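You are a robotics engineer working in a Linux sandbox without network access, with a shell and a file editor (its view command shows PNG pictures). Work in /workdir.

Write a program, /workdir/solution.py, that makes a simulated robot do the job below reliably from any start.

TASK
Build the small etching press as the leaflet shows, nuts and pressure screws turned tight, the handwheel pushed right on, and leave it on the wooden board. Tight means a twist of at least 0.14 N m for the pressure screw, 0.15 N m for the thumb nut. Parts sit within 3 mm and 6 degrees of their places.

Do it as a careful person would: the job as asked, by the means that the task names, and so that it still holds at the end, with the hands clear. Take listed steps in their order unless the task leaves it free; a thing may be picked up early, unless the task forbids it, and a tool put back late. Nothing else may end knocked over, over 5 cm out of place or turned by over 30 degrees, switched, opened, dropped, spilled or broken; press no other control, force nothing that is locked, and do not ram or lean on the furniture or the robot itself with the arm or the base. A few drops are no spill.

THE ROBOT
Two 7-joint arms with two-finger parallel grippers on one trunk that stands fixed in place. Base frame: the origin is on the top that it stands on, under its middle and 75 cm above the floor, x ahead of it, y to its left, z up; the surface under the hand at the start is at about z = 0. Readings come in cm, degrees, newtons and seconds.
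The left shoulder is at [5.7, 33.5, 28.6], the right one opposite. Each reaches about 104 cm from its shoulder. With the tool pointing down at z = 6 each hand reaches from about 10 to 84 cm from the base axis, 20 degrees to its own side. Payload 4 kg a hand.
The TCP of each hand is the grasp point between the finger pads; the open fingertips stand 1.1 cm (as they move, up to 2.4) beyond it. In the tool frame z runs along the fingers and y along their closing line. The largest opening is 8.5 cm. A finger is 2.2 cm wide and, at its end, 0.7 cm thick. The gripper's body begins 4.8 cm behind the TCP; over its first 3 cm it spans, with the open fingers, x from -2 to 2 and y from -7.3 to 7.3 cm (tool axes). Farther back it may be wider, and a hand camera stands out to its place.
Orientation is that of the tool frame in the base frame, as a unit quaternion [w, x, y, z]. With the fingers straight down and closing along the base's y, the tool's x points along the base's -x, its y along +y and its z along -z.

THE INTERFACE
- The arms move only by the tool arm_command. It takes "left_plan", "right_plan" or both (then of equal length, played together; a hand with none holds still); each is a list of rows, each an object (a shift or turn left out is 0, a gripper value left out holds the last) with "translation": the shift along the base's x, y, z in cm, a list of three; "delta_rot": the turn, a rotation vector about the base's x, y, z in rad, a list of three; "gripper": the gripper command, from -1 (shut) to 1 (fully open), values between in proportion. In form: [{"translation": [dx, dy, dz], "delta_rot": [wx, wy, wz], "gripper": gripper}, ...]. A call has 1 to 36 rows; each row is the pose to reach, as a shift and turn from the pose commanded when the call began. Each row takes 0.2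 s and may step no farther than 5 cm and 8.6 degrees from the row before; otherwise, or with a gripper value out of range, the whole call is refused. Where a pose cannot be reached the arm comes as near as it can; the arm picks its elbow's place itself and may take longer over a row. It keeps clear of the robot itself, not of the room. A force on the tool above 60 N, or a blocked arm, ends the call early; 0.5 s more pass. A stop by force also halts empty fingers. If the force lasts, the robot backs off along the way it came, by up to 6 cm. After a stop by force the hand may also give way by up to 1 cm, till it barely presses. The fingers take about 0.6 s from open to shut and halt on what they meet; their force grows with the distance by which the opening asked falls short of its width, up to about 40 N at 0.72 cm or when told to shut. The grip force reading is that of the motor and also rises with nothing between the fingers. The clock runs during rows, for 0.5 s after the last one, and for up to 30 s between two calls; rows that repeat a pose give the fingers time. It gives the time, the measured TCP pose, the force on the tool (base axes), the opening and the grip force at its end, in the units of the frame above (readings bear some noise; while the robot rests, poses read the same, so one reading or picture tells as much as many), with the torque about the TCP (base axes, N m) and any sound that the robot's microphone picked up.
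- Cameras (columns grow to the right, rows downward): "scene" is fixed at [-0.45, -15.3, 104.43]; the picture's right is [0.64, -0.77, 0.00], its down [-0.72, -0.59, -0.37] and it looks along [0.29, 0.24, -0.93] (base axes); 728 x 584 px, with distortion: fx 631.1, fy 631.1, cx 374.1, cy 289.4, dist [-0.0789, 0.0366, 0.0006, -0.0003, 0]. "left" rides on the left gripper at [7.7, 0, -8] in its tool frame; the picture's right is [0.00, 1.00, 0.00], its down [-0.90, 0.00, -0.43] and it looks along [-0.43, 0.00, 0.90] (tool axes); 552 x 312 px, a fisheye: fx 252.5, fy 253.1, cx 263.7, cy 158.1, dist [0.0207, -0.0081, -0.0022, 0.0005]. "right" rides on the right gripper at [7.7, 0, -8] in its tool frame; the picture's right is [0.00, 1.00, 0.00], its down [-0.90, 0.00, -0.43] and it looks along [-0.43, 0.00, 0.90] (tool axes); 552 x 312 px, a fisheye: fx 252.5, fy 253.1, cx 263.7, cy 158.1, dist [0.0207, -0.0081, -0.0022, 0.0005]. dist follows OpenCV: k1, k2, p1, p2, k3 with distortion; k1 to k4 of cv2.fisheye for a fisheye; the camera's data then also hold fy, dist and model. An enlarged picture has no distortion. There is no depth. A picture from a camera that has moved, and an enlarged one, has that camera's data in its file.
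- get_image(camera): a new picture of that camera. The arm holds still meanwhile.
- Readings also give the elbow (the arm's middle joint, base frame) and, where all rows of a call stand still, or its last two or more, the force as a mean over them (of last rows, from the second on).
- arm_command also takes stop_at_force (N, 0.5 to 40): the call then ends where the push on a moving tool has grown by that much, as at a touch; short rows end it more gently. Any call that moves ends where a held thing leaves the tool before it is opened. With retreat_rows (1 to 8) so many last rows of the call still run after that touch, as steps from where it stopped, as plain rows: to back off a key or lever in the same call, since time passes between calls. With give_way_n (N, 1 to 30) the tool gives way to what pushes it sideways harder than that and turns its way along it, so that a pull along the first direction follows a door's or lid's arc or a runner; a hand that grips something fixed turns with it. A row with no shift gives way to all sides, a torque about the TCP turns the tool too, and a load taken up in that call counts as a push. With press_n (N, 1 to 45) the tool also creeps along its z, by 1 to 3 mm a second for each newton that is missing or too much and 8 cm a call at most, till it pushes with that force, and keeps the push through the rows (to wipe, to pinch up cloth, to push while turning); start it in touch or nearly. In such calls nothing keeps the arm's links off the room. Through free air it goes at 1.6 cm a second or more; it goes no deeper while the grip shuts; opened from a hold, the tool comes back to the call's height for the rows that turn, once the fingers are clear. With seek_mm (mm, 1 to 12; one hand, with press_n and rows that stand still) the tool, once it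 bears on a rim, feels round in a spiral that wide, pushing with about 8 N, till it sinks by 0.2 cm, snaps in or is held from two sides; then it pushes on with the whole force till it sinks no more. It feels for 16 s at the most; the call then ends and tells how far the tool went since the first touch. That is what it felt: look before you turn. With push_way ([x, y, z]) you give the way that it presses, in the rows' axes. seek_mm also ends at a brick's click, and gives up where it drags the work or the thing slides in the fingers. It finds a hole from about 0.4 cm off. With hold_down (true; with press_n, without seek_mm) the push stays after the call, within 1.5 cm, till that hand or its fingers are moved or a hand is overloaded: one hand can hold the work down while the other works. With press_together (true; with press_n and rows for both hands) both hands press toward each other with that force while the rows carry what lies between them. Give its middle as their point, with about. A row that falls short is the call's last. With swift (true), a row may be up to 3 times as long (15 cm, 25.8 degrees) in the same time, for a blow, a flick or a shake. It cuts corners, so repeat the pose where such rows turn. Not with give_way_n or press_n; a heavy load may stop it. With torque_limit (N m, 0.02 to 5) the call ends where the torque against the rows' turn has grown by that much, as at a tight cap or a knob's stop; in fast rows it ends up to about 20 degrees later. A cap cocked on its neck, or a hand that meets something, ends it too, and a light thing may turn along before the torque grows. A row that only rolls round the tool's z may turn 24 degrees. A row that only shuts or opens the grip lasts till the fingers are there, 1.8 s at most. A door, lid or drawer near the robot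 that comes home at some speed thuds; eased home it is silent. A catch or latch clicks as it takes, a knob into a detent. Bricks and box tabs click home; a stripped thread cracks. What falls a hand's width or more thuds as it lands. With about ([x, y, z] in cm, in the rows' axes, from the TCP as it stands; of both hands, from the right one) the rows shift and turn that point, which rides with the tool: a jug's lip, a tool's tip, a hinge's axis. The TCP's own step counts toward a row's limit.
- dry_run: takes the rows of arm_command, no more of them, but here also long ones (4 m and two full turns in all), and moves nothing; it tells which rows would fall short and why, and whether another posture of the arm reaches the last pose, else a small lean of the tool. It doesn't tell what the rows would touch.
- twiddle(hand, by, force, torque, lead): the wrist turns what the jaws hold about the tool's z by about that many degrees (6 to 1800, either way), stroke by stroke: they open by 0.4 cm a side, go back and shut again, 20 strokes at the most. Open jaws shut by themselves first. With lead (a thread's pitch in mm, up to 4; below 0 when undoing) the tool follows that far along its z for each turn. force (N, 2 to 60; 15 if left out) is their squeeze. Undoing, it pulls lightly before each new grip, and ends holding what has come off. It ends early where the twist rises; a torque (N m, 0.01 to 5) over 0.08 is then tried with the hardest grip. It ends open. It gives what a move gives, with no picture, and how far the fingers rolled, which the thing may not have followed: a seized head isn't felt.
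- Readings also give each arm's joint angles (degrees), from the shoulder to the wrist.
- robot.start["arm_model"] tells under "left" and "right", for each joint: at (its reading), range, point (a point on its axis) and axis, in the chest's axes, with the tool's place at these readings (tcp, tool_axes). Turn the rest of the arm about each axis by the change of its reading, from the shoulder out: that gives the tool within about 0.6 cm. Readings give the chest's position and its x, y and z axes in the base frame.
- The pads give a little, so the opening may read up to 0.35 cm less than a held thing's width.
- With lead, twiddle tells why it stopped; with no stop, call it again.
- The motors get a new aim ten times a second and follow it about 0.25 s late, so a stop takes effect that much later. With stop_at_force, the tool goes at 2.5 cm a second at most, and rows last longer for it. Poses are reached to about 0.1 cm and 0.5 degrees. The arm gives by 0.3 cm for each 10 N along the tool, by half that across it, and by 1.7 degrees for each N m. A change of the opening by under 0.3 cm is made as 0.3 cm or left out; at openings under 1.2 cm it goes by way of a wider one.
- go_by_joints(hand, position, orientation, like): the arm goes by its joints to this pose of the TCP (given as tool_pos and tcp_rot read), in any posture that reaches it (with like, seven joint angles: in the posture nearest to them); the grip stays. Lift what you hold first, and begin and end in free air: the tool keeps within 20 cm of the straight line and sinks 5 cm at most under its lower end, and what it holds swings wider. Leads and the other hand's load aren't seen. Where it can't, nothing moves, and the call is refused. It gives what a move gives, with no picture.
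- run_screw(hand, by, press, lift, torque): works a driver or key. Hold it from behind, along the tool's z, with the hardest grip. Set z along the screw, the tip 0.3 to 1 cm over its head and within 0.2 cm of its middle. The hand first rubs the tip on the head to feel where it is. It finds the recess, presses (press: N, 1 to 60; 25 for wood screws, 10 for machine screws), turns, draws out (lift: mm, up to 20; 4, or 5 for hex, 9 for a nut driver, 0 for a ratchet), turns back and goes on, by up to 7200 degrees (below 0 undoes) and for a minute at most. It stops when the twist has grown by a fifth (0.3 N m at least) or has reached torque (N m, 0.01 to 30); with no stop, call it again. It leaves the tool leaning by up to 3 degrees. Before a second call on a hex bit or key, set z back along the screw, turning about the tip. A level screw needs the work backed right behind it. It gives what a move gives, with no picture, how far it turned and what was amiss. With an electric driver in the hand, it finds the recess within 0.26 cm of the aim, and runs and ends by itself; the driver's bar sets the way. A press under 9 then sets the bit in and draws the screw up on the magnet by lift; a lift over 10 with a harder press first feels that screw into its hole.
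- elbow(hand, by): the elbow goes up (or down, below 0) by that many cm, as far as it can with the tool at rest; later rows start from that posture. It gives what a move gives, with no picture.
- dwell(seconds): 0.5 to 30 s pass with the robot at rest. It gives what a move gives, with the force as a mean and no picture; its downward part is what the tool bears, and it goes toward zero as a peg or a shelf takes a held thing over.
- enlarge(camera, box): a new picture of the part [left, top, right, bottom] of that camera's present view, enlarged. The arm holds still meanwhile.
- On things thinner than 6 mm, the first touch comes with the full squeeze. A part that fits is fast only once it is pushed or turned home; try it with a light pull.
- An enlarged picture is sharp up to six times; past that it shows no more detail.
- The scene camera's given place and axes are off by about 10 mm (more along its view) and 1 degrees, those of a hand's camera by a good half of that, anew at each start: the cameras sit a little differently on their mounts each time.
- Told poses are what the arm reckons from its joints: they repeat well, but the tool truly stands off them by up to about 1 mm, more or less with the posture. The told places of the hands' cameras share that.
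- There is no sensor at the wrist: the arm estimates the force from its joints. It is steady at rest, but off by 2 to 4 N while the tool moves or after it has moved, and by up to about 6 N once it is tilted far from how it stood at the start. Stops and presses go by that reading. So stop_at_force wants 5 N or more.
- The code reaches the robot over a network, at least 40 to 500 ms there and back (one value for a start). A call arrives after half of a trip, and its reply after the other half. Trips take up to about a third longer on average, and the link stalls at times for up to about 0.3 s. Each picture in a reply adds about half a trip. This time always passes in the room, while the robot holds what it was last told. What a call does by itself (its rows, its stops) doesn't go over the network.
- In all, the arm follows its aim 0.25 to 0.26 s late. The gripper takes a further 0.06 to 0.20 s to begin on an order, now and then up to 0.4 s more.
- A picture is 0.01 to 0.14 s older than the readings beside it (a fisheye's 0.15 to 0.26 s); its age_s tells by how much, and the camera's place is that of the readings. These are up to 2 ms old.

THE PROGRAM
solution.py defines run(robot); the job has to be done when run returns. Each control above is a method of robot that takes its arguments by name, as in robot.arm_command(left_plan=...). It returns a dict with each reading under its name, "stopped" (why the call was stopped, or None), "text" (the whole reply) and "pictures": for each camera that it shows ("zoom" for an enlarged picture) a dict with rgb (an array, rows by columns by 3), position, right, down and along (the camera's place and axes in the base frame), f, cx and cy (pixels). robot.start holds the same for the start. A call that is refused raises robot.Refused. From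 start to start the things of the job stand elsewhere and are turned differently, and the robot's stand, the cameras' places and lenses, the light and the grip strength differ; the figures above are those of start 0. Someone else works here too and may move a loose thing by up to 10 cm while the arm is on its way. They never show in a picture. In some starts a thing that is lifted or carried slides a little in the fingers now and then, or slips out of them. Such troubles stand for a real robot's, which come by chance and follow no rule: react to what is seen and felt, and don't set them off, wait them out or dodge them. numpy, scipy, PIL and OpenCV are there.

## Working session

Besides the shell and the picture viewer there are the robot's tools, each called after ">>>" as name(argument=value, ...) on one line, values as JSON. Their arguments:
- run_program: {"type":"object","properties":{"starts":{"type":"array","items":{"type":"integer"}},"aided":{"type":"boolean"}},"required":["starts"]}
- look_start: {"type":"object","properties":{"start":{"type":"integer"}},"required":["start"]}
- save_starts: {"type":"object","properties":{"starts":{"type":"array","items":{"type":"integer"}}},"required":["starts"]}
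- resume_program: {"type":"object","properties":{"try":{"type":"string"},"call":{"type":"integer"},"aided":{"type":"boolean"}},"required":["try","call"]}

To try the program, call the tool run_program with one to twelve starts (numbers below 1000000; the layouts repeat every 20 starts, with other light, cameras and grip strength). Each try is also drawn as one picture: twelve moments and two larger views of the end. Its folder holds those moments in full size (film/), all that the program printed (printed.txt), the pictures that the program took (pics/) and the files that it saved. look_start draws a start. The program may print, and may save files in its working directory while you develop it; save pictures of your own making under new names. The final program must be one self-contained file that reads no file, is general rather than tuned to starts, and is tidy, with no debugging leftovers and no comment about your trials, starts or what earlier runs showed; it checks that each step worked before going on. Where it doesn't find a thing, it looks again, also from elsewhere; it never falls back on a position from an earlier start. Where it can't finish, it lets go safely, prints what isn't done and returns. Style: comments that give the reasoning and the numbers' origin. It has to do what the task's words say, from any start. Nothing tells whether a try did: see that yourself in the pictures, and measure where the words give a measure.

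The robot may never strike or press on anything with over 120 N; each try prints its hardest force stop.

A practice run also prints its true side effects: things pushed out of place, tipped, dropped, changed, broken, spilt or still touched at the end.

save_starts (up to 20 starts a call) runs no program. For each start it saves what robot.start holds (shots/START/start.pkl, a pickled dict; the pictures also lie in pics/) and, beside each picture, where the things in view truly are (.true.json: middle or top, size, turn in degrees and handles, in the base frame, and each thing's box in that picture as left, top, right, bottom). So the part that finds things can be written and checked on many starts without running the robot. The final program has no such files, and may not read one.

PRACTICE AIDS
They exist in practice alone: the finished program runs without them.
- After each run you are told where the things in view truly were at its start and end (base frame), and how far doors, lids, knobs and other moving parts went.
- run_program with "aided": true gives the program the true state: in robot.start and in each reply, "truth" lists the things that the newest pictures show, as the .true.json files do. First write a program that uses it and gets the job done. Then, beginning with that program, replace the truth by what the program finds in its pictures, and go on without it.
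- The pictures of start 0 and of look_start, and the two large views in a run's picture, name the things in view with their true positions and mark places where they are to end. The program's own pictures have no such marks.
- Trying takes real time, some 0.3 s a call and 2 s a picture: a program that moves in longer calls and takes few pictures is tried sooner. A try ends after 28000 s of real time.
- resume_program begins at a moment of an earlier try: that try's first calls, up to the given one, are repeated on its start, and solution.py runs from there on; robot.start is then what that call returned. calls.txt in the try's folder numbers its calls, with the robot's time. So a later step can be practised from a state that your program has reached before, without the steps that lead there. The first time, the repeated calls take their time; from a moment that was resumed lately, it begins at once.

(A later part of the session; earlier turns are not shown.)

```bash
cd /workdir; ls; wc -l src/*.py dev/*.py; cat dev/build.sh
```

```text
__pycache__
dev
pics
runs
shots
solution.py
src
start0
   67 src/a_base.py
   97 src/b_shape.py
   68 src/c_kit.py
  176 src/d_vision.py
  157 src/e_arm.py
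   67 src/e_kinds.py
  262 src/f_bench.py
  184 src/g_job.py
   95 dev/b_shape_old.py
   60 dev/dimfit.py
   14 dev/env.py
   26 dev/fit_frame.py
    7 dev/fit_frame2.py
    6 dev/fit_off.py
   43 dev/fit_parts.py
   17 dev/fit_parts2.py
   25 dev/fit_parts3.py
   74 dev/log.py
   13 dev/mont.py
   29 dev/rough.py
   29 dev/t_cal.py
   24 dev/t_cal2.py
   55 dev/util.py
   13 dev/x_1.py
   14 dev/x_2.py
    5 dev/x_3.py
   60 dev/x_lib.py
   13 dev/x_survey.py
 1700 total
#!/bin/bash
# usage: dev/build.sh [extra dev file ...]; with no argument the final program
cd /workdir
if [ $# -eq 0 ]; then cat src/[a-z]_*.py > solution.py; else cat src/[a-y]_*.py "$@" > solution.py; fi
python3 -m py_compile solution.py && wc -l solution.py
```

```bash
cd /workdir; cat src/a_base.py src/b_shape.py src/c_kit.py
```

```text
import functools
import itertools
import math

import cv2
import numpy as np
from scipy.optimize import least_squares
from scipy.spatial import ConvexHull
from scipy.spatial.transform import Rotation


# ----------------------------------------------------------------------------------------------
# Poses: 4 x 4 matrices, lengths in cm, angles in degrees
# ----------------------------------------------------------------------------------------------

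def shift(x=0.0, y=0.0, z=0.0):
    pose = np.eye(4)
    pose[:3, 3] = x, y, z
    return pose


def turn(x=0.0, y=0.0, z=0.0):
    """The pose that turns by this rotation vector."""
    pose = np.eye(4)
    pose[:3, :3] = cv2.Rodrigues(np.radians([float(x), float(y), float(z)]))[0]
    return pose


def pose_from(position, axes):
    """The pose with these x, y and z axes; they are told rounded, so they are squared up."""
    pose = shift(*position)
    pose[:3, :3] = Rotation.from_matrix(np.transpose(axes)).as_matrix()
    return pose


def inv(pose):
    back = np.eye(4)
    back[:3, :3] = pose[:3, :3].T
    back[:3, 3] = -pose[:3, :3].T @ pose[:3, 3]
    return back


def apply(pose, points):
    return np.asarray(points, float) @ pose[:3, :3].T + pose[:3, 3]


def nudged(pose, by):
    """The pose shifted by by[:3] and turned by by[3:], both in its own axes."""
    return pose @ shift(*by[:3]) @ turn(*by[3:6])


def turn_of(pose):
    return np.degrees(Rotation.from_matrix(pose[:3, :3]).as_rotvec())


def yaw_of(pose):
    return math.degrees(math.atan2(pose[1, 0], pose[0, 0]))


def wrap(angle, period=360.0):
    return (angle + period / 2) % period - period / 2


def norm(vector):
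    return float(np.linalg.norm(vector))


# ----------------------------------------------------------------------------------------------
# Shapes: unions of convex solids, with the edges that a camera can see on them
# ----------------------------------------------------------------------------------------------

def box(xs, ys, zs):
    return np.array(list(itertools.product(xs, ys, zs)), float)


def slab(xs, outline):
    """A convex outline of (y, z) corners, drawn out along x."""
    return np.array([(x, y, z) for x in xs for y, z in outline], float)


def lathe(profile, axis=2, at=(0, 0, 0), sides=32):
    """A convex body of revolution from (place along the axis, radius) pairs."""
    angles = np.arange(sides) * 2 * np.pi / sides
    points = np.array([(r * np.cos(a), r * np.sin(a), h) for h, r in profile for a in angles])
    return np.roll(points, axis + 1, axis=1) + at


def mirrored(solids, *axes):
    for axis in axes:
        solids = solids + [solid * np.where(np.arange(3) == axis, -1, 1) for solid in solids]
    return solids


class Bulk:
    """A union of convex solids, each given by its corners."""

    def __init__(self, solids):
        self.hulls = [ConvexHull(solid) for solid in solids]
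        self.corners = np.vstack(solids)
        planes = [np.unique(hull.equations.round(5) + 0.0, axis=0) for hull in self.hulls]
        self.planes = np.vstack(planes)
        self.firsts = np.cumsum([0] + [len(p) for p in planes[:-1]])

    def distance(self, points):
        """How far the points lie outside (never too much; below 0 inside)."""
        heights = points @ self.planes[:, :3].T + self.planes[:, 3]
        return np.maximum.reduceat(heights, self.firsts, axis=1).min(axis=1)

    def hides(self, points, eye):
        """Which points lie behind the bulk as seen from the eye; its outer 0.012 don't count."""
        here = (points @ self.planes[:, :3].T + self.planes[:, 3] + 0.012).astype(np.float32)
        there = (self.planes[:, :3] @ eye + self.planes[:, 3] + 0.012).astype(np.float32)
        cross = here / np.where(abs(here - there) < 1e-6, np.float32(1e-6), here - there)
        enter = np.maximum.reduceat(np.where(here > 0, np.where(there > 0, 2, cross), 0),
                                    self.firsts, axis=1)
        leave = np.minimum.reduceat(np.where(there > 0, cross, 1), self.firsts, axis=1)
        return (enter < leave).any(axis=1)


class Shape(Bulk):
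    """A bulk with points along its edges. Loops are the rims of holes; blunt solids show no edge."""

    def __init__(self, colour, solids, loops=(), blunt=(), step=0.15):
        super().__init__([*solids, *blunt])
        self.colour = colour
        low, high = self.corners.min(axis=0), self.corners.max(axis=0)
        self.bounds = box(*zip(low, high))
        spots = np.random.default_rng(0).uniform(low, high, (2000, 3))
        self.inner = spots[self.distance(spots) < -0.03][:150]
        edges = [(a, b, np.zeros((2, 3))) for loop in loops for a, b in zip(loop, np.roll(loop, 1, 0))]
        for hull in self.hulls[:len(solids)]:
            for face, others in enumerate(hull.neighbors):
                for k, other in enumerate(others):
                    normals = hull.equations[[face, other], :3]
                    if other > face and normals[0] @ normals[1] < 0.9999:
                        edges.append((*hull.points[np.delete(hull.simplices[face], k)], normals))
        dots = [(a + (b - a) * (k + 0.5) / count, (b - a) / norm(b - a), normals)
                for a, b, normals in edges for count in [max(1, round(norm(b - a) / step))]
                for k in range(count)]
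        self.points, self.ways, self.faces = (np.array(column) for column in zip(*dots))
        # Facets that meet at under 35 degrees stand for a round face: only its outline shows.
        self.round = (self.faces[:, 0] * self.faces[:, 1]).sum(1) > math.cos(math.radians(35))
        self.real = self._on_crease()
        self.radius = np.linalg.norm(self.corners, axis=1).max()

    def _on_crease(self):
        """False on seams: there half or all of a small ring round the edge is inside the shape."""
        first = np.cross(self.ways, [0.31, 0.53, 0.79])
        first /= np.linalg.norm(first, axis=1, keepdims=True)
        second = np.cross(self.ways, first)
        inside = sum(self.distance(self.points + 0.01 * (np.cos(a) * first + np.sin(a) * second))
                     < 1e-4 for a in np.arange(24) * np.pi / 12)
        is_loop = ~self.faces.any(axis=(1, 2))
        return is_loop | np.where(self.round, inside < 14, (abs(inside - 12) > 1) & (inside < 23))

    def seen_from(self, eye, most=None):
        """The numbers of the edge points that show, thinned out to about so many."""
        facing = np.einsum('nij,nj->ni', self.faces, eye - self.points)
        shown = np.flatnonzero(self.real & (~self.round | (facing[:, 0] * facing[:, 1] < 0)))
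        if most and len(shown) > 2 * most:
            shown = shown[np.linspace(0, len(shown) - 1, 2 * most).astype(int)]
        return shown[~self.hides(self.points[shown], eye)]


# ----------------------------------------------------------------------------------------------
# The kit, measured in enlarged pictures. Each part has the axes that it has in the built press:
# x along the rollers, y along the bed, z up
# ----------------------------------------------------------------------------------------------

BOARD = 0.9  # the board's top over the table


def rim(radius, at, axis=2, sides=24):
    return lathe([(0, radius)], axis, at, sides)


def frame_shape():
    """A base with two cheeks; each has a slot for the blocks, two notches and two studs."""
    cheek = [slab((5.0, 6.0), outline) for outline in (
        [(0, .8), (1.22, .8), (1.22, 1.4), (0, 1.4)],
        [(1.22, .8), (3.6, .8), (3.6, 7.8), (1.42, 7.8), (1.22, 7.5)],
        [(3.6, .8), (4.6, .8), (4.6, 4.6), (3.6, 5.8)],
        [(4.6, .8), (5.87, .8), (5.87, 4.1), (5.6, 4.6), (4.6, 4.6)],
        [(5.87, .8), (6.53, .8), (6.53, 2.9), (5.87, 2.9)],
        [(6.53, .8), (8.4, .8), (7.6, 4.6), (6.8, 4.6), (6.53, 4.1)])]
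    stud = lathe([(7.8, .3), (9.55, .3), (9.7, .2)], at=(5.5, 2.7, 0), sides=16)
    return Shape('green', mirrored(cheek + [stud], 0, 1), blunt=[box((-6.6, 6.6), (-9, 9), (0, .8))])


def block_shape():
    """About its middle, with the seat for the journal upward; the flanges straddle the cheek."""
    web = [slab((-.825, .825), outline) for outline in (
        [(0, -.8), (.29, -.8), (.29, -.1), (0, -.1)],
        [(.29, -.8), (.513, -.8), (.513, .11), (.29, -.1)],
        [(.513, -.8), (1.08, -.8), (1.2, -.6), (1.2, .6), (1.08, .8), (.79, .8), (.513, .4)])]
    flange = slab((.525, .825), [(.95, -.8), (1.4, -.8), (1.6, -.6), (1.6, .6), (1.4, .8), (.95, .8)])
    return Shape('brass', mirrored(mirrored(web, 1) + mirrored([flange], 0, 1)), step=0.06)


def roller_shape(radius, journal, reach, *more):
    barrel = lathe([(-4.6, radius - .09), (-4.51, radius), (4.51, radius), (4.6, radius - .09)], 0)
    return Shape('steel', [barrel, lathe([(-reach, journal), (reach, journal)], 0, sides=24), *more], step=0.1)


def wheel_shape():
    """A rim in 36 pieces, six spokes and a hub with a hexagonal hole."""
    piece = [(x, r * math.cos(a), r * math.sin(a)) for x in (-.6, .6) for r in (3.1, 4.0)
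             for a in np.radians([0, 10])]
    spoke = lathe([(1.0, .3), (3.2, .3)], 1, sides=12)
    return Shape('red', [lathe([(-.9, 1.1), (.9, 1.1)], 0, sides=24)]
                 + [apply(turn(x=a), piece) for a in range(0, 360, 10)]
                 + [apply(turn(x=a), spoke) for a in range(0, 360, 60)],
                 loops=[rim(.52, (x, 0, 0), 0, 6) for x in (-.9, .9)], step=0.12)


PLANK = Shape('brown', [box((-15, 15), (-41, 41), (-BOARD, 0))], step=0.6)
FRAME = frame_shape()
BLOCK = block_shape()
LOWER_ROLLER = roller_shape(1.4, .5, 6.4)
GUIDE_ROLLER = roller_shape(.8, .3, 6.0)
UPPER_ROLLER = roller_shape(1.8, .5, 6.8, lathe([(-9.2, .326), (-8.8, .5), (-6.8, .5)], 0, sides=6))
BED = Shape('brown', [box((-4.9, 4.9), (-9, 9), (0, .5))] + mirrored([box((-2.5, 2.5), (7.8, 9), (.5, 2.2))], 1))
BRIDGE = Shape('green', [box((-.9, .9), (-3.7, 3.7), (-.4, .4))],
               loops=[rim(r, (0, y, z)) for r, y in ((.356, -2.7), (.437, 0), (.356, 2.7))
                      for z in (-.4, .4)], step=0.08)
NUT = Shape('brass', [lathe([(.4, 1.05), (1.3, 1.05)], sides=12), lathe([(0, .7), (.4, .7)], sides=24)],
            loops=[rim(.33, (0, 0, z)) for z in (0, 1.3)], step=0.06)
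SCREW = Shape('black', [lathe([(0, .4), (3.53, .4)], sides=24), lathe([(3.53, 1.5), (4.52, 1.5)], sides=12)],
              blunt=[lathe([(4.52, 1.3), (4.7, .5)], sides=12)], step=0.08)
WHEEL = wheel_shape()
```

```bash
cd /workdir; cat src/d_vision.py
```

```text
# ----------------------------------------------------------------------------------------------
# Vision: a shape is found and measured by laying its edges on those of a picture
# ----------------------------------------------------------------------------------------------

def camera_pose(data):
    return pose_from(data['position'], [data['right'], data['down'], data['along']])


def tinted(image, colour):
    """Which pixels have this colour. Ratios of the channels don't change with the light;
    the wood lies at about 0.17 (red over green) and 0.26 (green over blue), the cloth near it."""
    red, green, blue = np.moveaxis(np.log(image + 8), -1, 0)
    warm, yellow, bright = red - green, green - blue, image.max(axis=-1)
    grey = (abs(warm) < 0.11) & (abs(yellow) < 0.11)
    return {'brass': (yellow > 0.58) | (bright > 245) & (warm < 0.1) & (image[..., 1] > 240),
            'steel': grey & (bright > 90),
            'black': grey & (bright < 150) | (bright < 45),
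            'brown': (warm > yellow + 0.08) & (warm < 0.75),
            'red': warm > yellow + 0.5,
            'green': warm < -0.1}[colour]


class Picture:
    """An enlarged (so undistorted) picture from a hand's camera."""

    def __init__(self, data, pose):
        self.pose = pose
        self.focal = data['f']
        self.centre = np.array([data['cx'], data['cy']])
        self.image = cv2.GaussianBlur(data['rgb'].astype(np.float32), (0, 0), 0.9)
        self.size = np.array(self.image.shape[1::-1])

    def pixels(self, in_camera):
        return self.centre + self.focal * in_camera[..., :2] / np.maximum(in_camera[..., 2:], 0.1)

    def project(self, points):
        return self.pixels(apply(inv(self.pose), points))

    def on_level(self, pixels, level):
        """Where the rays through these pixels meet a level."""
        rays = np.insert((np.asarray(pixels, float) - self.centre) / self.focal, 2, 1, axis=-1)
        rays = rays @ self.pose[:3, :3].T
        return self.pose[:3, 3] + rays * (level - self.pose[2, 3]) / rays[..., 2:]

    def covers(self, pixels, margin=5):
        return ((pixels > margin) & (pixels < self.size - margin)).all(axis=-1)

    def sample(self, pixels):
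        return cv2.remap(self.image, pixels.astype(np.float32), None, cv2.INTER_LINEAR,
                         borderMode=cv2.BORDER_REPLICATE)

    def nearest_edges(self, pixels, along, reach):
        """Across each model edge: how many pixels off the picture's edge lies, and its weight."""
        across = along[:, ::-1] * (-1, 1)
        step = max(0.5, reach / 20)
        steps = np.arange(-reach - 2 * step, reach + 2.01 * step, step)
        line = pixels[:, None] + steps[None, :, None] * across[:, None]
        colours = sum(self.sample(line + k * along[:, None]) for k in (-2, 0, 2)) / 3
        slope = np.linalg.norm(colours[:, 2:] - colours[:, :-2], axis=2) / (2 * step)
        before, here, after = slope[:, :-2], slope[:, 1:-1], slope[:, 2:]
        # Past 12 levels a pixel an edge is beyond doubt, so from there on nearness decides.
        merit = ((here >= after) & (here > before)) * np.minimum(here, 12 + 0.1 * here)
        merit = merit * np.exp(-(steps[2:-2] / reach) ** 2)
        best = np.arange(len(pixels)), merit.argmax(axis=1)
        bend = np.minimum(before[best] - 2 * here[best] + after[best], -1e-6)
        offset = steps[2:-2][best[1]] + step * 0.5 * (before[best] - after[best]) / bend
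        # Grain and soft shadows stay under about 2.5 levels a pixel.
        weight = np.clip((here[best] - 2.5) / 6, 0, 1) * (merit[best] > 0)
        return across, np.where(weight > 0, offset, 0), weight


def edges_in(picture, shape, in_camera, screens, most):
    """The shape's edge points that the picture shows: points, pixels and directions."""
    eye = inv(in_camera)[:3, 3]
    shown = shape.seen_from(eye, most)
    for screen, screen_pose in screens:
        to_screen = inv(screen_pose) @ picture.pose @ in_camera
        shown = shown[~screen.hides(apply(to_screen, shape.points[shown]), apply(to_screen, eye))]
    points = shape.points[shown]
    seen = apply(in_camera, points)
    pixels = picture.pixels(seen)
    along = picture.pixels(apply(in_camera, points + 0.01 * shape.ways[shown])) - pixels
    length = np.linalg.norm(along, axis=1)
    # An edge seen end on has no direction in the picture.
    keep = picture.covers(pixels) & (length > 0.002 * picture.focal / np.maximum(seen[:, 2], 0.1))
    return points[keep], pixels[keep], along[keep] / length[keep, None]


def adjust(shape, picture, in_camera, spread, reach, screens):
    """Robust least squares for the unknowns x of in_camera(x), the shape's pose in the camera.

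    spread says how far each unknown may be expected from 0, and reach how many pixels the edges
    may be off at first. Gives x and the share of the edge points that then match.
    """
    spread = np.asarray(spread, float)
    x = np.zeros(len(spread))
    for reach in [r for r in reach * 0.6 ** np.arange(8) if r > 3.2] + [3, 2.5, 2.5]:
        points, pixels, along = edges_in(picture, shape, in_camera(x), screens, 500)
        if len(points) < 12:
            return x, 0.0
        across, offset, weight = picture.nearest_edges(pixels, along, reach)
        moved = [picture.pixels(apply(in_camera(x + 1e-3 * unit), points)) - pixels
                 for unit in np.eye(len(x))]
        slope = 1e3 * (np.array(moved) * across).sum(axis=2).T
        step = np.zeros(len(x))
        for _ in range(6):
            # Neighbouring points share their errors, so four of them count as one.
            trust = weight / (1 + ((slope @ step - offset) / (reach / 3)) ** 2) / 4
            firmness = slope.T @ (slope * trust[:, None]) + np.diag(spread ** -2)
            step = np.linalg.solve(firmness, slope.T @ (trust * offset) - x / spread ** 2)
        x = x + step
    # The shapes are true to about 0.02 cm, which in a close picture is more than a pixel.
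    near = max(1.2, 0.025 * picture.focal / norm(in_camera(x)[:3, 3]))
    return x, float(np.mean(np.minimum(1, 2 * weight) * (abs(slope @ step - offset) < near)))


def plan_view(picture, colour, level, centre, half, cell):
    """A level square as the picture shows it: its edges, with doubled angles so that they have
    no sign, and where it has the colour."""
    line = np.arange(-round(half / cell), round(half / cell) + 1) * cell
    xs, ys = np.meshgrid(centre[0] + line, centre[1] + line)
    pixels = picture.project(np.dstack([xs, ys, np.full_like(xs, level)]))
    image = cv2.GaussianBlur(picture.sample(pixels), (0, 0), 0.6)
    gx, gy = (cv2.Sobel(image, cv2.CV_32F, *way, scale=1 / 8) for way in ((1, 0), (0, 1)))
    field = np.dstack([(gx * gx - gy * gy).sum(2), 2 * (gx * gy).sum(2)])
    # Saturating at about 7 levels a cell makes faint and glaring edges count alike.
    field /= np.linalg.norm(field, axis=2, keepdims=True) + 7 ** 2
    field = np.dstack([field, tinted(image, colour)])
    return np.float32(field * picture.covers(pixels, 2)[..., None])


def scan(picture, shape, stances, middle, half, cell, keep=3):
    """The likeliest poses within a square, best first. A stance is a pose at x = y = 0."""
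    span, pad = math.ceil(half / cell), math.ceil(1.5 * shape.radius / cell) + 2
    eye, middle = picture.pose[:3, 3], np.array(middle[:2])
    level = apply(stances[0], shape.inner)[:, 2].mean()
    field = plan_view(picture, shape.colour, level, middle, (span + pad) * cell, cell)
    if field[..., 2].sum() * cell ** 2 < 0.5:
        return []

    def flat(points):
        rays = apply(pose, points) - eye
        return (eye[:2] + rays[:, :2] * (level - eye[2]) / rays[:, 2:] - middle) / cell

    scores = []
    for stance in stances:
        pose = shift(*middle) @ stance
        shown = shape.seen_from(apply(inv(pose), eye), 120)
        spots = flat(np.vstack([shape.points[shown], shape.inner]))
        ways = flat(shape.points[shown] + 0.01 * shape.ways[shown]) - spots[:len(shown)]
        angle = 2 * np.arctan2(ways[:, 1], ways[:, 0])
        # The edges make up two thirds of the score and the colour one third.
        weights = np.vstack([np.c_[-np.cos(angle), -np.sin(angle), 0 * angle] / len(angle),
                             np.tile([0, 0, 0.5 / len(shape.inner)], (len(shape.inner), 1))])
        cells = np.clip(np.round(spots).astype(int) + pad, 0, 2 * pad)
        low, high = cells.min(axis=0), cells.max(axis=0)
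        stencil = np.zeros((*(high - low + 1)[::-1], 3), np.float32)
        np.add.at(stencil, tuple((cells - low).T[::-1]), weights)
        part = field[low[1]:high[1] + 2 * span + 1, low[0]:high[0] + 2 * span + 1]
        scores.append(cv2.matchTemplate(np.ascontiguousarray(part), stencil, cv2.TM_CCORR))
    best, which = np.max(scores, axis=0), np.argmax(scores, axis=0)
    apart = 2 * round(0.4 / cell) + 1
    peaks = np.argwhere(best >= cv2.dilate(best, np.ones((apart, apart))))
    peaks = peaks[np.argsort(-best[tuple(peaks.T)])[:keep]]
    return [(float(best[row, column]),
             shift(*middle + (np.array([column, row]) - span) * cell) @ stances[which[row, column]])
            for row, column in peaks]


def colour_share(picture, shape, pose):
    """How much of what the picture shows of the shape has the shape's colour."""
    pixels = picture.project(apply(pose, shape.inner))
    pixels = pixels[picture.covers(pixels)]
    return tinted(picture.sample(pixels[None]), shape.colour).mean() if len(pixels) else 0.0
```

```bash
cd /workdir; cat src/e_arm.py src/e_kinds.py
```

```text
# ----------------------------------------------------------------------------------------------
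# An arm: its kinematics, its gripper's bulk, its moves and its camera
# ----------------------------------------------------------------------------------------------

DOWN = turn(y=180)  # fingers down, closing along y, with the camera on the side of -x
WIDEST = 8.5


def tool_pose(x, y, z, yaw=0.0):
    return shift(x, y, z) @ turn(z=yaw) @ DOWN


def tip_depth(opening):
    """The fingertips beyond the TCP: they swing on 5.75 cm links, and stand at 1.1 when open."""
    return 1.1 + math.sqrt(5.75 ** 2 - (opening / 2 - 0.55) ** 2) - 4.4


def finger_solids(opening):
    half, tip = opening / 2, tip_depth(opening)
    pad = box((-1.1, 1.1), (half, half + .7), (tip - 3.75, tip))
    backing = slab((-.7, .7), [(half + .7, tip - .1), (half + 1.4, tip - .8),
                               (half + 1.4, tip - 3.75), (half + .7, tip - 3.75)])
    links = slab((-1.95, 1.95), [(half + .1, tip - 3.9), (half + 1.5, tip - 3.75), (half + 3.1, tip - 5),
                                 (half + 3.1, tip - 6.5), (3.5, -9), (.7, -7)])
    return mirrored([pad, backing, links], 1)


@functools.cache
def hand_shape(opening):
    """The fingers, the gripper's body, the wrist, the camera and the sensor head on the wrist."""
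    return Shape('black', finger_solids(opening) + [
        box((-2, 2), (-3.7, 3.7), (-7.8, -4.8)), lathe([(-7.8, 3.8), (-14, 3.8)], sides=12),
        lathe([(-14, 4.7), (-33, 4.7)], sides=12), box((3, 9.4), (-1.8, 1.8), (-10, -6.4)),
        box((3, 7.6), (-4.5, 4.5), (-19, -15))], step=1.0)


class Arm:
    def __init__(self, robot, side):
        self.robot, self.side = robot, side
        self.note(robot.start)
        self.lens = robot.start['pictures'][side]
        self.mount = inv(self.pose) @ camera_pose(self.lens)
        model = robot.start['arm_model'][side]
        chest = pose_from(robot.start['chest position'], robot.start['chest axes'])
        self.pivots = apply(chest, model['point'])
        self.axes = np.array(model['axis']) @ chest[:3, :3].T
        self.home = chest @ pose_from(model['tcp'], model['tool_axes'])
        self.home_joints, self.limits = np.array(model['at']), np.array(model['range'])
        self.shoulder = self.pivots[1]

    def note(self, reply):
        def read(name):
            return np.array(reply[f'{self.side}_{name}'], float)

        self.pose = shift(*read('tool_pos'))
        self.pose[:3, :3] = Rotation.from_quat(np.roll(read('tcp_rot'), -1)).as_matrix()
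        self.joints, self.force = read('joint angles'), read('force')
        self.opening = float(read('opening'))
        self.reply = reply
        return reply

    # Kinematics

    def forward(self, joints):
        """The tool's pose, and how it shifts (cm) and turns (rad) per rad of each joint."""
        moved, pivots, axes = np.eye(4), [], []
        for pivot, axis, angle in zip(self.pivots, self.axes, joints - self.home_joints):
            pivots.append(apply(moved, pivot))
            axes.append(moved[:3, :3] @ axis)
            moved = moved @ shift(*pivot) @ turn(*axis * angle) @ shift(*-pivot)
        pose = moved @ self.home
        return pose, np.hstack([np.cross(axes, pose[:3, 3] - np.array(pivots)), axes]).T

    def solve(self, pose):
        """The joints for a pose with the elbow straight up (joint 3 at 0), or None."""
        wrist = apply(pose, (0, 0, -31)) - self.shoulder
        # An upper arm of 42 and a forearm of 31.4 cm, folded by 143 to 16 degrees, span this.
        span = norm(wrist)
        if not 25.4 < span < 72.7:
            return None
        bend = 180 - math.degrees(math.acos((42 ** 2 + 31.4 ** 2 - span ** 2) / (2 * 42 * 31.4)))
        lift = math.degrees(math.acos(wrist[2] / span) - math.asin(31.4 * math.sin(math.radians(bend)) / span))
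        heading = math.degrees(math.atan2(wrist[1], wrist[0]))
        joints = np.array([heading * np.sign(self.axes[0, 2]), lift, 0, bend, 0, 180 - lift - bend, 0])
        joints[6] = turn_of(inv(self.forward(joints)[0]) @ pose)[2] * np.sign(self.axes[6] @ self.home[:3, 2])
        for _ in range(25):
            reached, slopes = self.forward(joints)
            miss = np.r_[pose[:3, 3] - reached[:3, 3], np.radians(turn_of(pose @ inv(reached)))]
            if norm(miss[:3]) < 0.02 and norm(miss[3:]) < 0.001:
                joints = wrap(joints)
                spare = np.minimum(joints - self.limits[:, 0], self.limits[:, 1] - joints)
                return joints if spare.min() > 1.5 and spare[6] > 8 else None
            slopes[:, 2] = 0
            step = np.degrees(np.linalg.lstsq(slopes, miss, rcond=None)[0])
            joints = joints + step / max(1, abs(step).max() / 20)
        return None

    # Moves

    def rows_to(self, goal, step, spin=0.0):
        """Rows along the straight line; spin says which way round the vertical the tool goes."""
        way = goal[:3, 3] - self.pose[:3, 3]
        rest = turn_of(turn(z=-spin) @ goal @ inv(self.pose))
        count = max(1, math.ceil(norm(way) / step), math.ceil((abs(spin) + norm(rest)) / 8))
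        return [{'translation': list(way * part),
                 'delta_rot': list(np.radians(turn_of(turn(z=spin * part) @ turn(*rest * part))))}
                for part in np.arange(1, count + 1) / count]

    def play(self, rows, opening=None, **options):
        if opening is not None:
            rows = [{**row, 'gripper': min(1.0, 2 * opening / WIDEST - 1)} for row in rows]
        return self.note(self.robot.arm_command(**{f'{self.side}_plan': rows}, **options))

    def move(self, goal, opening=None, step=3.0, spin=0.0, **options):
        """Gives why the move was stopped, or None."""
        rows = self.rows_to(goal, step, spin)
        while len(rows) > 35:
            stopped = self.play(rows[:35], opening, **options)['stopped']
            if stopped:
                return stopped
            spin *= 1 - 35 / len(rows)
            rows = self.rows_to(goal, step, spin)
        return self.play(rows + rows[-1:], opening, **options)['stopped']

    def settle(self, goal, within=0.03, tries=4, **options):
        """The joints stick by about 0.05 cm, so the last bit is asked for again."""
        for _ in range(tries):
            stopped = self.move(goal, **options)
            if stopped or norm((self.pose - goal)[:2, 3]) < within and abs(self.pose - goal)[2, 3] < 0.1:
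                return stopped
        return None

    def grip(self, opening):
        self.play([{}] * 3, opening)
        return self.opening

    def go_by_joints(self, pose, joints):
        quaternion = np.roll(Rotation.from_matrix(pose[:3, :3]).as_quat(), 1)
        self.note(self.robot.go_by_joints(hand=self.side, position=list(pose[:3, 3]),
                                          orientation=list(quaternion), like=list(joints)))

    # The camera

    def look(self, points):
        """An enlarged picture that takes in these points. The fisheye is nearly equidistant."""
        rays = apply(inv(self.pose @ self.mount), points)
        off = np.hypot(rays[:, :1], rays[:, 1:2]) + 1e-9
        pixels = self.lens['f'] * np.arctan2(off, rays[:, 2:]) * rays[:, :2] / off
        pixels += self.lens['cx'], self.lens['cy']
        size = np.array(self.lens['rgb'].shape[1::-1])
        corners = np.clip(pixels.min(0), 0, size - 30), np.clip(pixels.max(0), 30, size)
        reply = self.robot.enlarge(camera=self.side, box=[int(v) for v in np.ravel(corners)])
        picture = Picture(reply['pictures']['zoom'], self.pose @ self.mount)
        picture.tool, picture.fingers = self.pose, Bulk(finger_solids(self.opening))
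        return picture


# ----------------------------------------------------------------------------------------------
# How each kind of part lies about, is gripped and goes into the frame
# ----------------------------------------------------------------------------------------------

class Grip:
    """The tool's pose on a part: the fingertips at a point, closing along y turned by yaw, and
    leaning about their closing line. The pads are meant to meet the part a little above the tips."""

    def __init__(self, width, tips, yaw=0.0, lean=0.0, roll=0.0):
        self.width, self.lean = width, lean
        self.pose = (turn(x=roll) @ shift(*tips) @ turn(z=yaw) @ turn(y=lean)
                     @ shift(z=tip_depth(width)) @ DOWN)


class Kind:
    """turns leave the part the same; rests are the ways that it lies on a top at z = 0, first
    the one in which it is laid out; period is the turn about the vertical that repeats those."""

    def __init__(self, name, shape, count, turns, grips, rests, period=180):
        self.name, self.shape, self.count = name, shape, count
        self.turns, self.grips, self.rests, self.period = turns, grips, rests, period

    def stances(self, rest, level, cell):
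        """So many that the rim moves by about three cells from one to the next."""
        count = math.ceil(math.radians(self.period) * self.shape.radius / (3.2 * cell))
        return [shift(z=level) @ turn(z=k * self.period / count) @ rest for k in range(count)]


def turns(axis, step, *others):
    rounds = [turn(**{axis: angle}) for angle in range(0, 360, step)]
    return rounds + [other @ pose for other in others for pose in rounds]


def roller_kind(name, shape, count, radius, *flips):
    """Rollers are laid out in cradles 0.7 high. The tips reach 0.7 or more below the axis."""
    grips = [Grip(2 * radius, (0, 0, -min(1.0, radius - 0.1)), yaw) for yaw in (0, 180)]
    return Kind(name, shape, count, turns('x', 10, *flips), grips,
                [shift(z=radius + 0.7), shift(z=radius)], 180 if flips else 360)


HALF_ROUND = turn(z=180)
# Larger things come first: they are the surer finds and rule out false ones in their place.
KINDS = {kind.name: kind for kind in [
    Kind('bed', BED, 1, turns('z', 180), [Grip(1.2, (0, 8.4, .6), yaw) for yaw in (0, 180)],
         [shift(z=1.2), shift()]),
    roller_kind('upper roller', UPPER_ROLLER, 1, 1.8),
    roller_kind('lower roller', LOWER_ROLLER, 1, 1.4, HALF_ROUND),
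    roller_kind('guide roller', GUIDE_ROLLER, 2, .8, HALF_ROUND),
    Kind('handwheel', WHEEL, 1, turns('x', 60, HALF_ROUND), [], [shift(z=4.0)]),
    Kind('bridge', BRIDGE, 2, turns('z', 180, turn(y=180)), [Grip(7.4, (0, 0, -.3))],
         [shift(z=1.1), shift(z=.4)]),
    Kind('pressure screw', SCREW, 2, turns('z', 30), [Grip(2.9, (0, 0, 3.5), 15)], [shift()], 30),
    Kind('bearing block', BLOCK, 4, turns('z', 180),
         [Grip(1.65, (0, 0, -.55 + .02 * abs(lean)), 90, lean) for lean in (0, -10, 10, -20, 20)],
         [shift(z=.8), shift(z=.8) @ turn(y=180)]),
    Kind('thumb nut', NUT, 4, turns('z', 30), [Grip(2.03, (0, 0, .35), 15)], [shift()], 30)]}

# An upper block is held by its top 0.65 only, since the roller's barrel stands right beside it.
TOP_GRIP = Grip(1.65, (0, 0, .15), 90)
TOP_GRIP.pose = turn(y=180) @ TOP_GRIP.pose


class Part:
    def __init__(self, kind, pose):
        self.kind, self.shape, self.pose = kind, kind.shape, pose
```

```bash
cd /workdir; cat src/f_bench.py
```

```text
# ----------------------------------------------------------------------------------------------
# The bench: where the frame, the board and the loose parts are, and how the hands get about
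# ----------------------------------------------------------------------------------------------

TRAVEL = 21.0  # the TCP's height on the way: the press stands 13.2 high, the wheel hangs 5 below


class GiveUp(Exception):
    """The job can't go on."""


def fit(shape, picture, pose, spread, reach, screens=(), pivot=None):
    """The pose that suits the picture best, and the share of the edges that match then.

    spread is how far it may shift along and turn about the axes of pivot (else its own), and
    reach how many cm its edges may be off.
    """
    pivot = pose if pivot is None else pivot
    to_camera, from_pivot = inv(picture.pose), inv(pivot) @ pose
    reach = reach * picture.focal / norm(apply(to_camera, pivot[:3, 3]))
    by, match = adjust(shape, picture, lambda x: to_camera @ nudged(pivot, x) @ from_pivot, spread,
                       min(reach, 30), [(picture.fingers, picture.tool), *screens])
    return nudged(pivot, by) @ from_pivot, match


def green_patches(picture):
    """The middles of the largest green patches, in pixels."""
    mask = cv2.morphologyEx(np.uint8(tinted(picture.image, 'green')), cv2.MORPH_OPEN, np.ones((5, 5)))
    _, _, stats, middles = cv2.connectedComponentsWithStats(mask)
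    return middles[1:][np.argsort(-stats[1:, cv2.CC_STAT_AREA])[:3]]


class Bench:
    def __init__(self, robot):
        self.robot = robot
        self.arms = [Arm(robot, 'left'), Arm(robot, 'right')]
        self.frame = self.board = self.busy = None
        self.loose = []  # parts, with their poses in the base frame
        self.built = []  # parts, with their poses in the frame

    def other(self, arm):
        return self.arms[arm is self.arms[0]]

    @staticmethod
    def upright(arm, x, y, z, wrist=0.0):
        """The pose there with the fingers down and the last joint at about this angle."""
        heading = math.degrees(math.atan2(y - arm.shoulder[1], x - arm.shoulder[0]))
        return tool_pose(x, y, z, heading + 180 + wrist)

    def parking(self, arm):
        """High, and swung out to its own side, where the other arm never comes."""
        x, y = arm.shoulder[:2] + (14, 29 * np.sign(arm.shoulder[1]))
        return self.upright(arm, x, y, 32)

    def swing(self, arm, goal, opening=None):
        """To a pose in free air, in a straight line, winding the last joint the way it can go."""
        joints = arm.solve(goal)
        if joints is None:
            raise GiveUp('a pose is out of reach')
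        spin = ((joints - arm.joints) * arm.axes[:, 2])[::2].sum()
        stopped = arm.move(goal, opening, 4.0, spin + wrap(turn_of(goal @ inv(arm.pose))[2] - spin))
        if not stopped and abs(arm.joints - joints).max() > 20:
            arm.go_by_joints(goal, joints)
        return stopped

    def wake(self):
        for arm in self.arms:
            arm.move(shift(z=max(0, 32 - arm.pose[2, 3])) @ arm.pose, WIDEST)
            arm.go_by_joints(self.parking(arm), arm.solve(self.parking(arm)))

    def frame_in(self, picture, near, half, yaws):
        """The frame as one picture shows it. A raw camera may be off by 1 cm and 1 degree."""
        stances = [shift(z=BOARD + z) @ turn(z=yaw) for yaw in yaws for z in range(-2, 3)]
        guesses = scan(picture, FRAME, stances, near, half, 0.15, keep=2)
        return max((fit(FRAME, picture, guess, [1, 1, 1, 2, 2, 2], 0.7) for _, guess in guesses),
                   key=lambda found: found[1])

    def find_frame(self, arm):
        """A first, rough place of the frame: the big green thing."""
        side = np.sign(arm.shoulder[1])
        for x, y in ((32, 5), (32, -20), (34, 20)):
            self.swing(arm, tool_pose(x, y * side, 32))
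            wide = arm.look(box((x - 18, x + 18), (y * side - 40, y * side + 40), (0, 5)))
            for pixel in green_patches(wide):
                near = wide.on_level(pixel, 4)
                picture = arm.look(box((-12, 12), (-12, 12), (-3, 6)) + near)
                pose, match = self.frame_in(picture, near, 3.5, range(-90, 90, 5))
                if match > 0.55:
                    self.frame = shift(*pose[:2, 3], BOARD) @ turn(z=yaw_of(pose))
                    return
        raise GiveUp('the frame is not to be seen')

    def calibrate(self, arm):
        """The camera's true seat on the hand is the one with which the frame, seen from all
        round, always stands level at one place on the board."""
        views = []
        for wrist, aside in itertools.product((120, 0, -120), (-7, 7)):
            # Views from off the middle tell a turned camera from a turned frame.
            self.swing(arm, self.upright(arm, *self.frame[:2, 3], 22, wrist) @ shift(-2, aside))
            picture = arm.look(apply(self.frame, box((-7.5, 7.5), (-10, 10), (0, 10))))
            yaws = yaw_of(self.frame) + np.arange(-6, 7, 3)
            pose, match = self.frame_in(picture, self.frame[:2, 3], 3, yaws)
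            log('cal', picture, FRAME, pose, match)
            if match > 0.6:
                views.append((arm.pose @ arm.mount, inv(picture.pose) @ pose))
        if len(views) < 5:
            return False

        def misfit(x):
            # A single view gives the frame's middle to about 0.03 cm and its turn to 0.12 degrees.
            back = inv(shift(x[6], x[7], BOARD + 5) @ turn(z=x[8]))
            errors = [back @ nudged(camera, x) @ seen @ shift(z=5) for camera, seen in views]
            return np.concatenate([np.r_[e[:3, 3] / 0.03, turn_of(e) / 0.12] for e in errors])

        best = least_squares(misfit, np.r_[np.zeros(6), self.frame[:2, 3], yaw_of(self.frame)],
                             loss='soft_l1', f_scale=2)
        log('calib', arm.side, best.x, np.sqrt(np.mean(best.fun ** 2)))
        arm.mount = nudged(arm.mount, best.x)
        self.frame = shift(*best.x[6:8], BOARD) @ turn(z=best.x[8])
        return np.sqrt(np.mean(best.fun ** 2)) < 3

    def find_board(self, arm):
        self.swing(arm, self.raised(arm, shift(*self.frame[:2, 3], 0) @ HALF_ROUND @ DOWN, 34))
        picture = arm.look(apply(self.frame, box((-18, 18), (-46, 46), (0, 0))))
        stances = [shift(z=BOARD) @ turn(z=yaw_of(self.frame) + yaw) for yaw in range(-20, 21)]
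        for _, guess in scan(picture, PLANK, stances, self.frame[:2, 3], 10, 0.3):
            pose, match = fit(PLANK, picture, guess, [1, 1, .01, .01, .01, 1], 1)
            log('board', picture, PLANK, pose, match)
            if match > 0.4:
                self.board = pose
                return True
        return False

    # Finding the loose parts

    def things(self, but=None):
        """Everything known, as shapes with their poses."""
        return ([(FRAME, self.frame)] + [(p.shape, self.frame @ p.pose) for p in self.built if p is not but]
                + [(p.shape, p.pose) for p in self.loose if p is not but])

    def level(self, point):
        """The height of the top under this point."""
        return BOARD if (abs(apply(inv(self.board), [*point[:2], 0])[:2]) < (15, 41)).all() else 0.0

    def identify(self, kind, picture, near, half, but=None):
        """The pose of a part of this kind near a point, or None. Of the ways that it may lie,
        that one wins which explains the most edge: a plainer outline often fits a richer one."""
        distance = norm(picture.pose[:3, 3] - near)
        cell = max(distance / 300, kind.shape.radius / 45)
        others = [(shape, pose) for shape, pose in self.things(but)
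                  if norm(pose[:3, 3] - near) < shape.radius + kind.shape.radius + 4]
        best, most = None, 0
        for rest in kind.rests:
            stances = kind.stances(rest, self.level(near), cell)
            for _, guess in scan(picture, kind.shape, stances, near, half, cell, keep=2):
                pose, match = fit(kind.shape, picture, guess, [.3, .3, .03, .3, .3, 5], 3 * cell,
                                  others, shift(*guess[:3, 3]))
                shown = len(kind.shape.seen_from(apply(inv(pose), picture.pose[:3, 3])))
                if (match - 0.5) * shown > most and not self.taken(kind.shape, pose, but):
                    best, most = pose, (match - 0.5) * shown
        return best

    def taken(self, shape, pose, but=None):
        """Whether a known thing fills a good part of that place."""
        return any((other.distance(apply(inv(at) @ pose, shape.inner)) < 0.1).mean() > 0.1
                   for other, at in self.things(but) if norm(at[:3, 3] - pose[:3, 3]) < 20)

    def survey(self, yaw=180):
        """Four overlapping pictures along the board, searched in tiles of 11 cm: within one of
        those a part looks about the same."""
        pictures = []
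        for y in (30, 10, -10, -30):
            middle = self.board @ shift(y=y)
            above = shift(*middle[:2, 3], 30) @ turn(z=yaw_of(middle) + yaw) @ DOWN @ shift(3)
            arm = min(self.arms, key=lambda arm: norm(above[:2, 3] - arm.shoulder[:2])
                      + 15 * (arm is not self.busy))
            self.travel(arm, self.raised(arm, above, 0), WIDEST)
            pictures.append(arm.look(apply(middle, box((-16, 16), (-16, 16), (0, 1)))))
        tiles = [apply(self.board, (x, y, 0)) for x in (-11, 0, 11) for y in np.arange(-38.5, 39, 11)]
        views = [min(pictures, key=lambda p: abs(p.project(tile) - p.size / 2).max()) for tile in tiles]
        self.loose = []
        for kind in KINDS.values():
            missing = kind.count - sum(part.kind is kind for part in self.built)
            cell = max(0.12, kind.shape.radius / 35)
            stances = [pose for rest in kind.rests[:2] for pose in kind.stances(rest, BOARD, cell)]
            guesses = [(score, pose, picture) for tile, picture in zip(tiles, views) if missing
                       for score, pose in scan(picture, kind.shape, stances, tile, 6, cell)]
            for score, guess, picture in sorted(guesses, key=lambda entry: -entry[0]):
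                if missing and score > 0.55 and not self.taken(kind.shape, guess):
                    pose = self.identify(kind, picture, guess[:3, 3], 1)
                    if pose is not None:
                        self.loose.append(Part(kind, pose))
                        missing -= 1
            log('survey', kind.name, missing, *[p.pose for p in self.loose if p.kind is kind])
        for picture in pictures:
            log('survey', picture, *[v for part in self.loose for v in (part.shape, part.pose)][:0])

    # Getting about

    def room(self, arm, tool, opening, things):
        """The least gap between the hand and these things, the table and the robot."""
        hand = hand_shape(round(opening, 1))
        spots = apply(tool, np.vstack([hand.points, hand.corners]))
        # Behind the board the leaflet stands, leaning back by 30 degrees.
        behind = 16.5 + 0.55 * spots[:, 2] - apply(inv(self.board), spots)[:, 0]
        # The robot keeps a hand 7 cm from an arm's foot and 9.5 from its shoulder and the trunk.
        posts = [np.hypot(*(spots[:, :2] - each.shoulder[:2]).T)
                 - np.where((spots[:, 2] > 20) & (each is not arm), 9.5, 7) for each in self.arms]
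        gaps = [spots[:, 2].min() - self.level(tool[:3, 3]), behind.min(), np.min(posts),
                np.hypot(*spots[:, :2].T).min() - 9.5]
        for shape, pose in things:
            if norm(pose[:3, 3] - tool[:3, 3]) < shape.radius + 14:
                gaps.append(shape.distance(apply(inv(pose), spots)).min())
                gaps.append(hand.distance(apply(inv(tool) @ pose, shape.points[::7])).min())
        return min(gaps)

    def raised(self, arm, pose, by):
        """The pose so much higher, and as far toward the frame as it takes to be in reach."""
        pose = shift(z=by) @ pose
        way = (self.frame[:2, 3] - pose[:2, 3]) / (norm(self.frame[:2, 3] - pose[:2, 3]) + 1e-9)
        for step in np.arange(0, 25, 1.5):
            moved = shift(*way * step) @ pose
            if arm.solve(moved) is not None and (
                    self.board is None or self.room(arm, moved, WIDEST, []) > 0):
                return moved
        return None

    def aloft(self, arm, pose):
        return self.raised(arm, pose, max(0, TRAVEL - pose[2, 3]))

    def rise(self, arm):
        if arm.pose[2, 3] < TRAVEL - 0.5:
            goal = self.aloft(arm, arm.pose)
            return arm.move(shift(z=TRAVEL - arm.pose[2, 3]) @ arm.pose if goal is None else goal)
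        return None

    def park(self, arm):
        self.rise(arm)
        self.swing(arm, self.parking(arm), WIDEST)

    def travel(self, arm, goal, opening=None):
        """Up, across and down to a pose, with the other arm parked. Gives why it stopped, or None."""
        if self.busy not in (None, arm):
            self.park(self.busy)
        self.busy = arm
        return (self.rise(arm) or self.swing(arm, self.aloft(arm, goal), opening)
                or (arm.move(goal) if goal[2, 3] < TRAVEL else None))

    def strain(self, arm, tool, openings, things, least):
        """How ill a pose suits the arm: by lean, by joints near their ends and by lack of room.
        None if it can't be taken, or leaves less room than least."""
        lean = math.degrees(math.acos(min(1, -tool[2, 2])))
        joints = arm.solve(tool) if lean < 42 else None
        if joints is None or arm.solve(shift(z=3) @ tool) is None:
            return None
        room = min(self.room(arm, tool, opening, things) for opening in openings)
        if room < least or self.aloft(arm, tool) is None:
            return None
        return (lean / 10 + max(0, abs(joints[3] - 90) - 40) / 12 + max(0, abs(joints[6]) - 120) / 30
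                + 3 * max(0, 0.6 - room))
```

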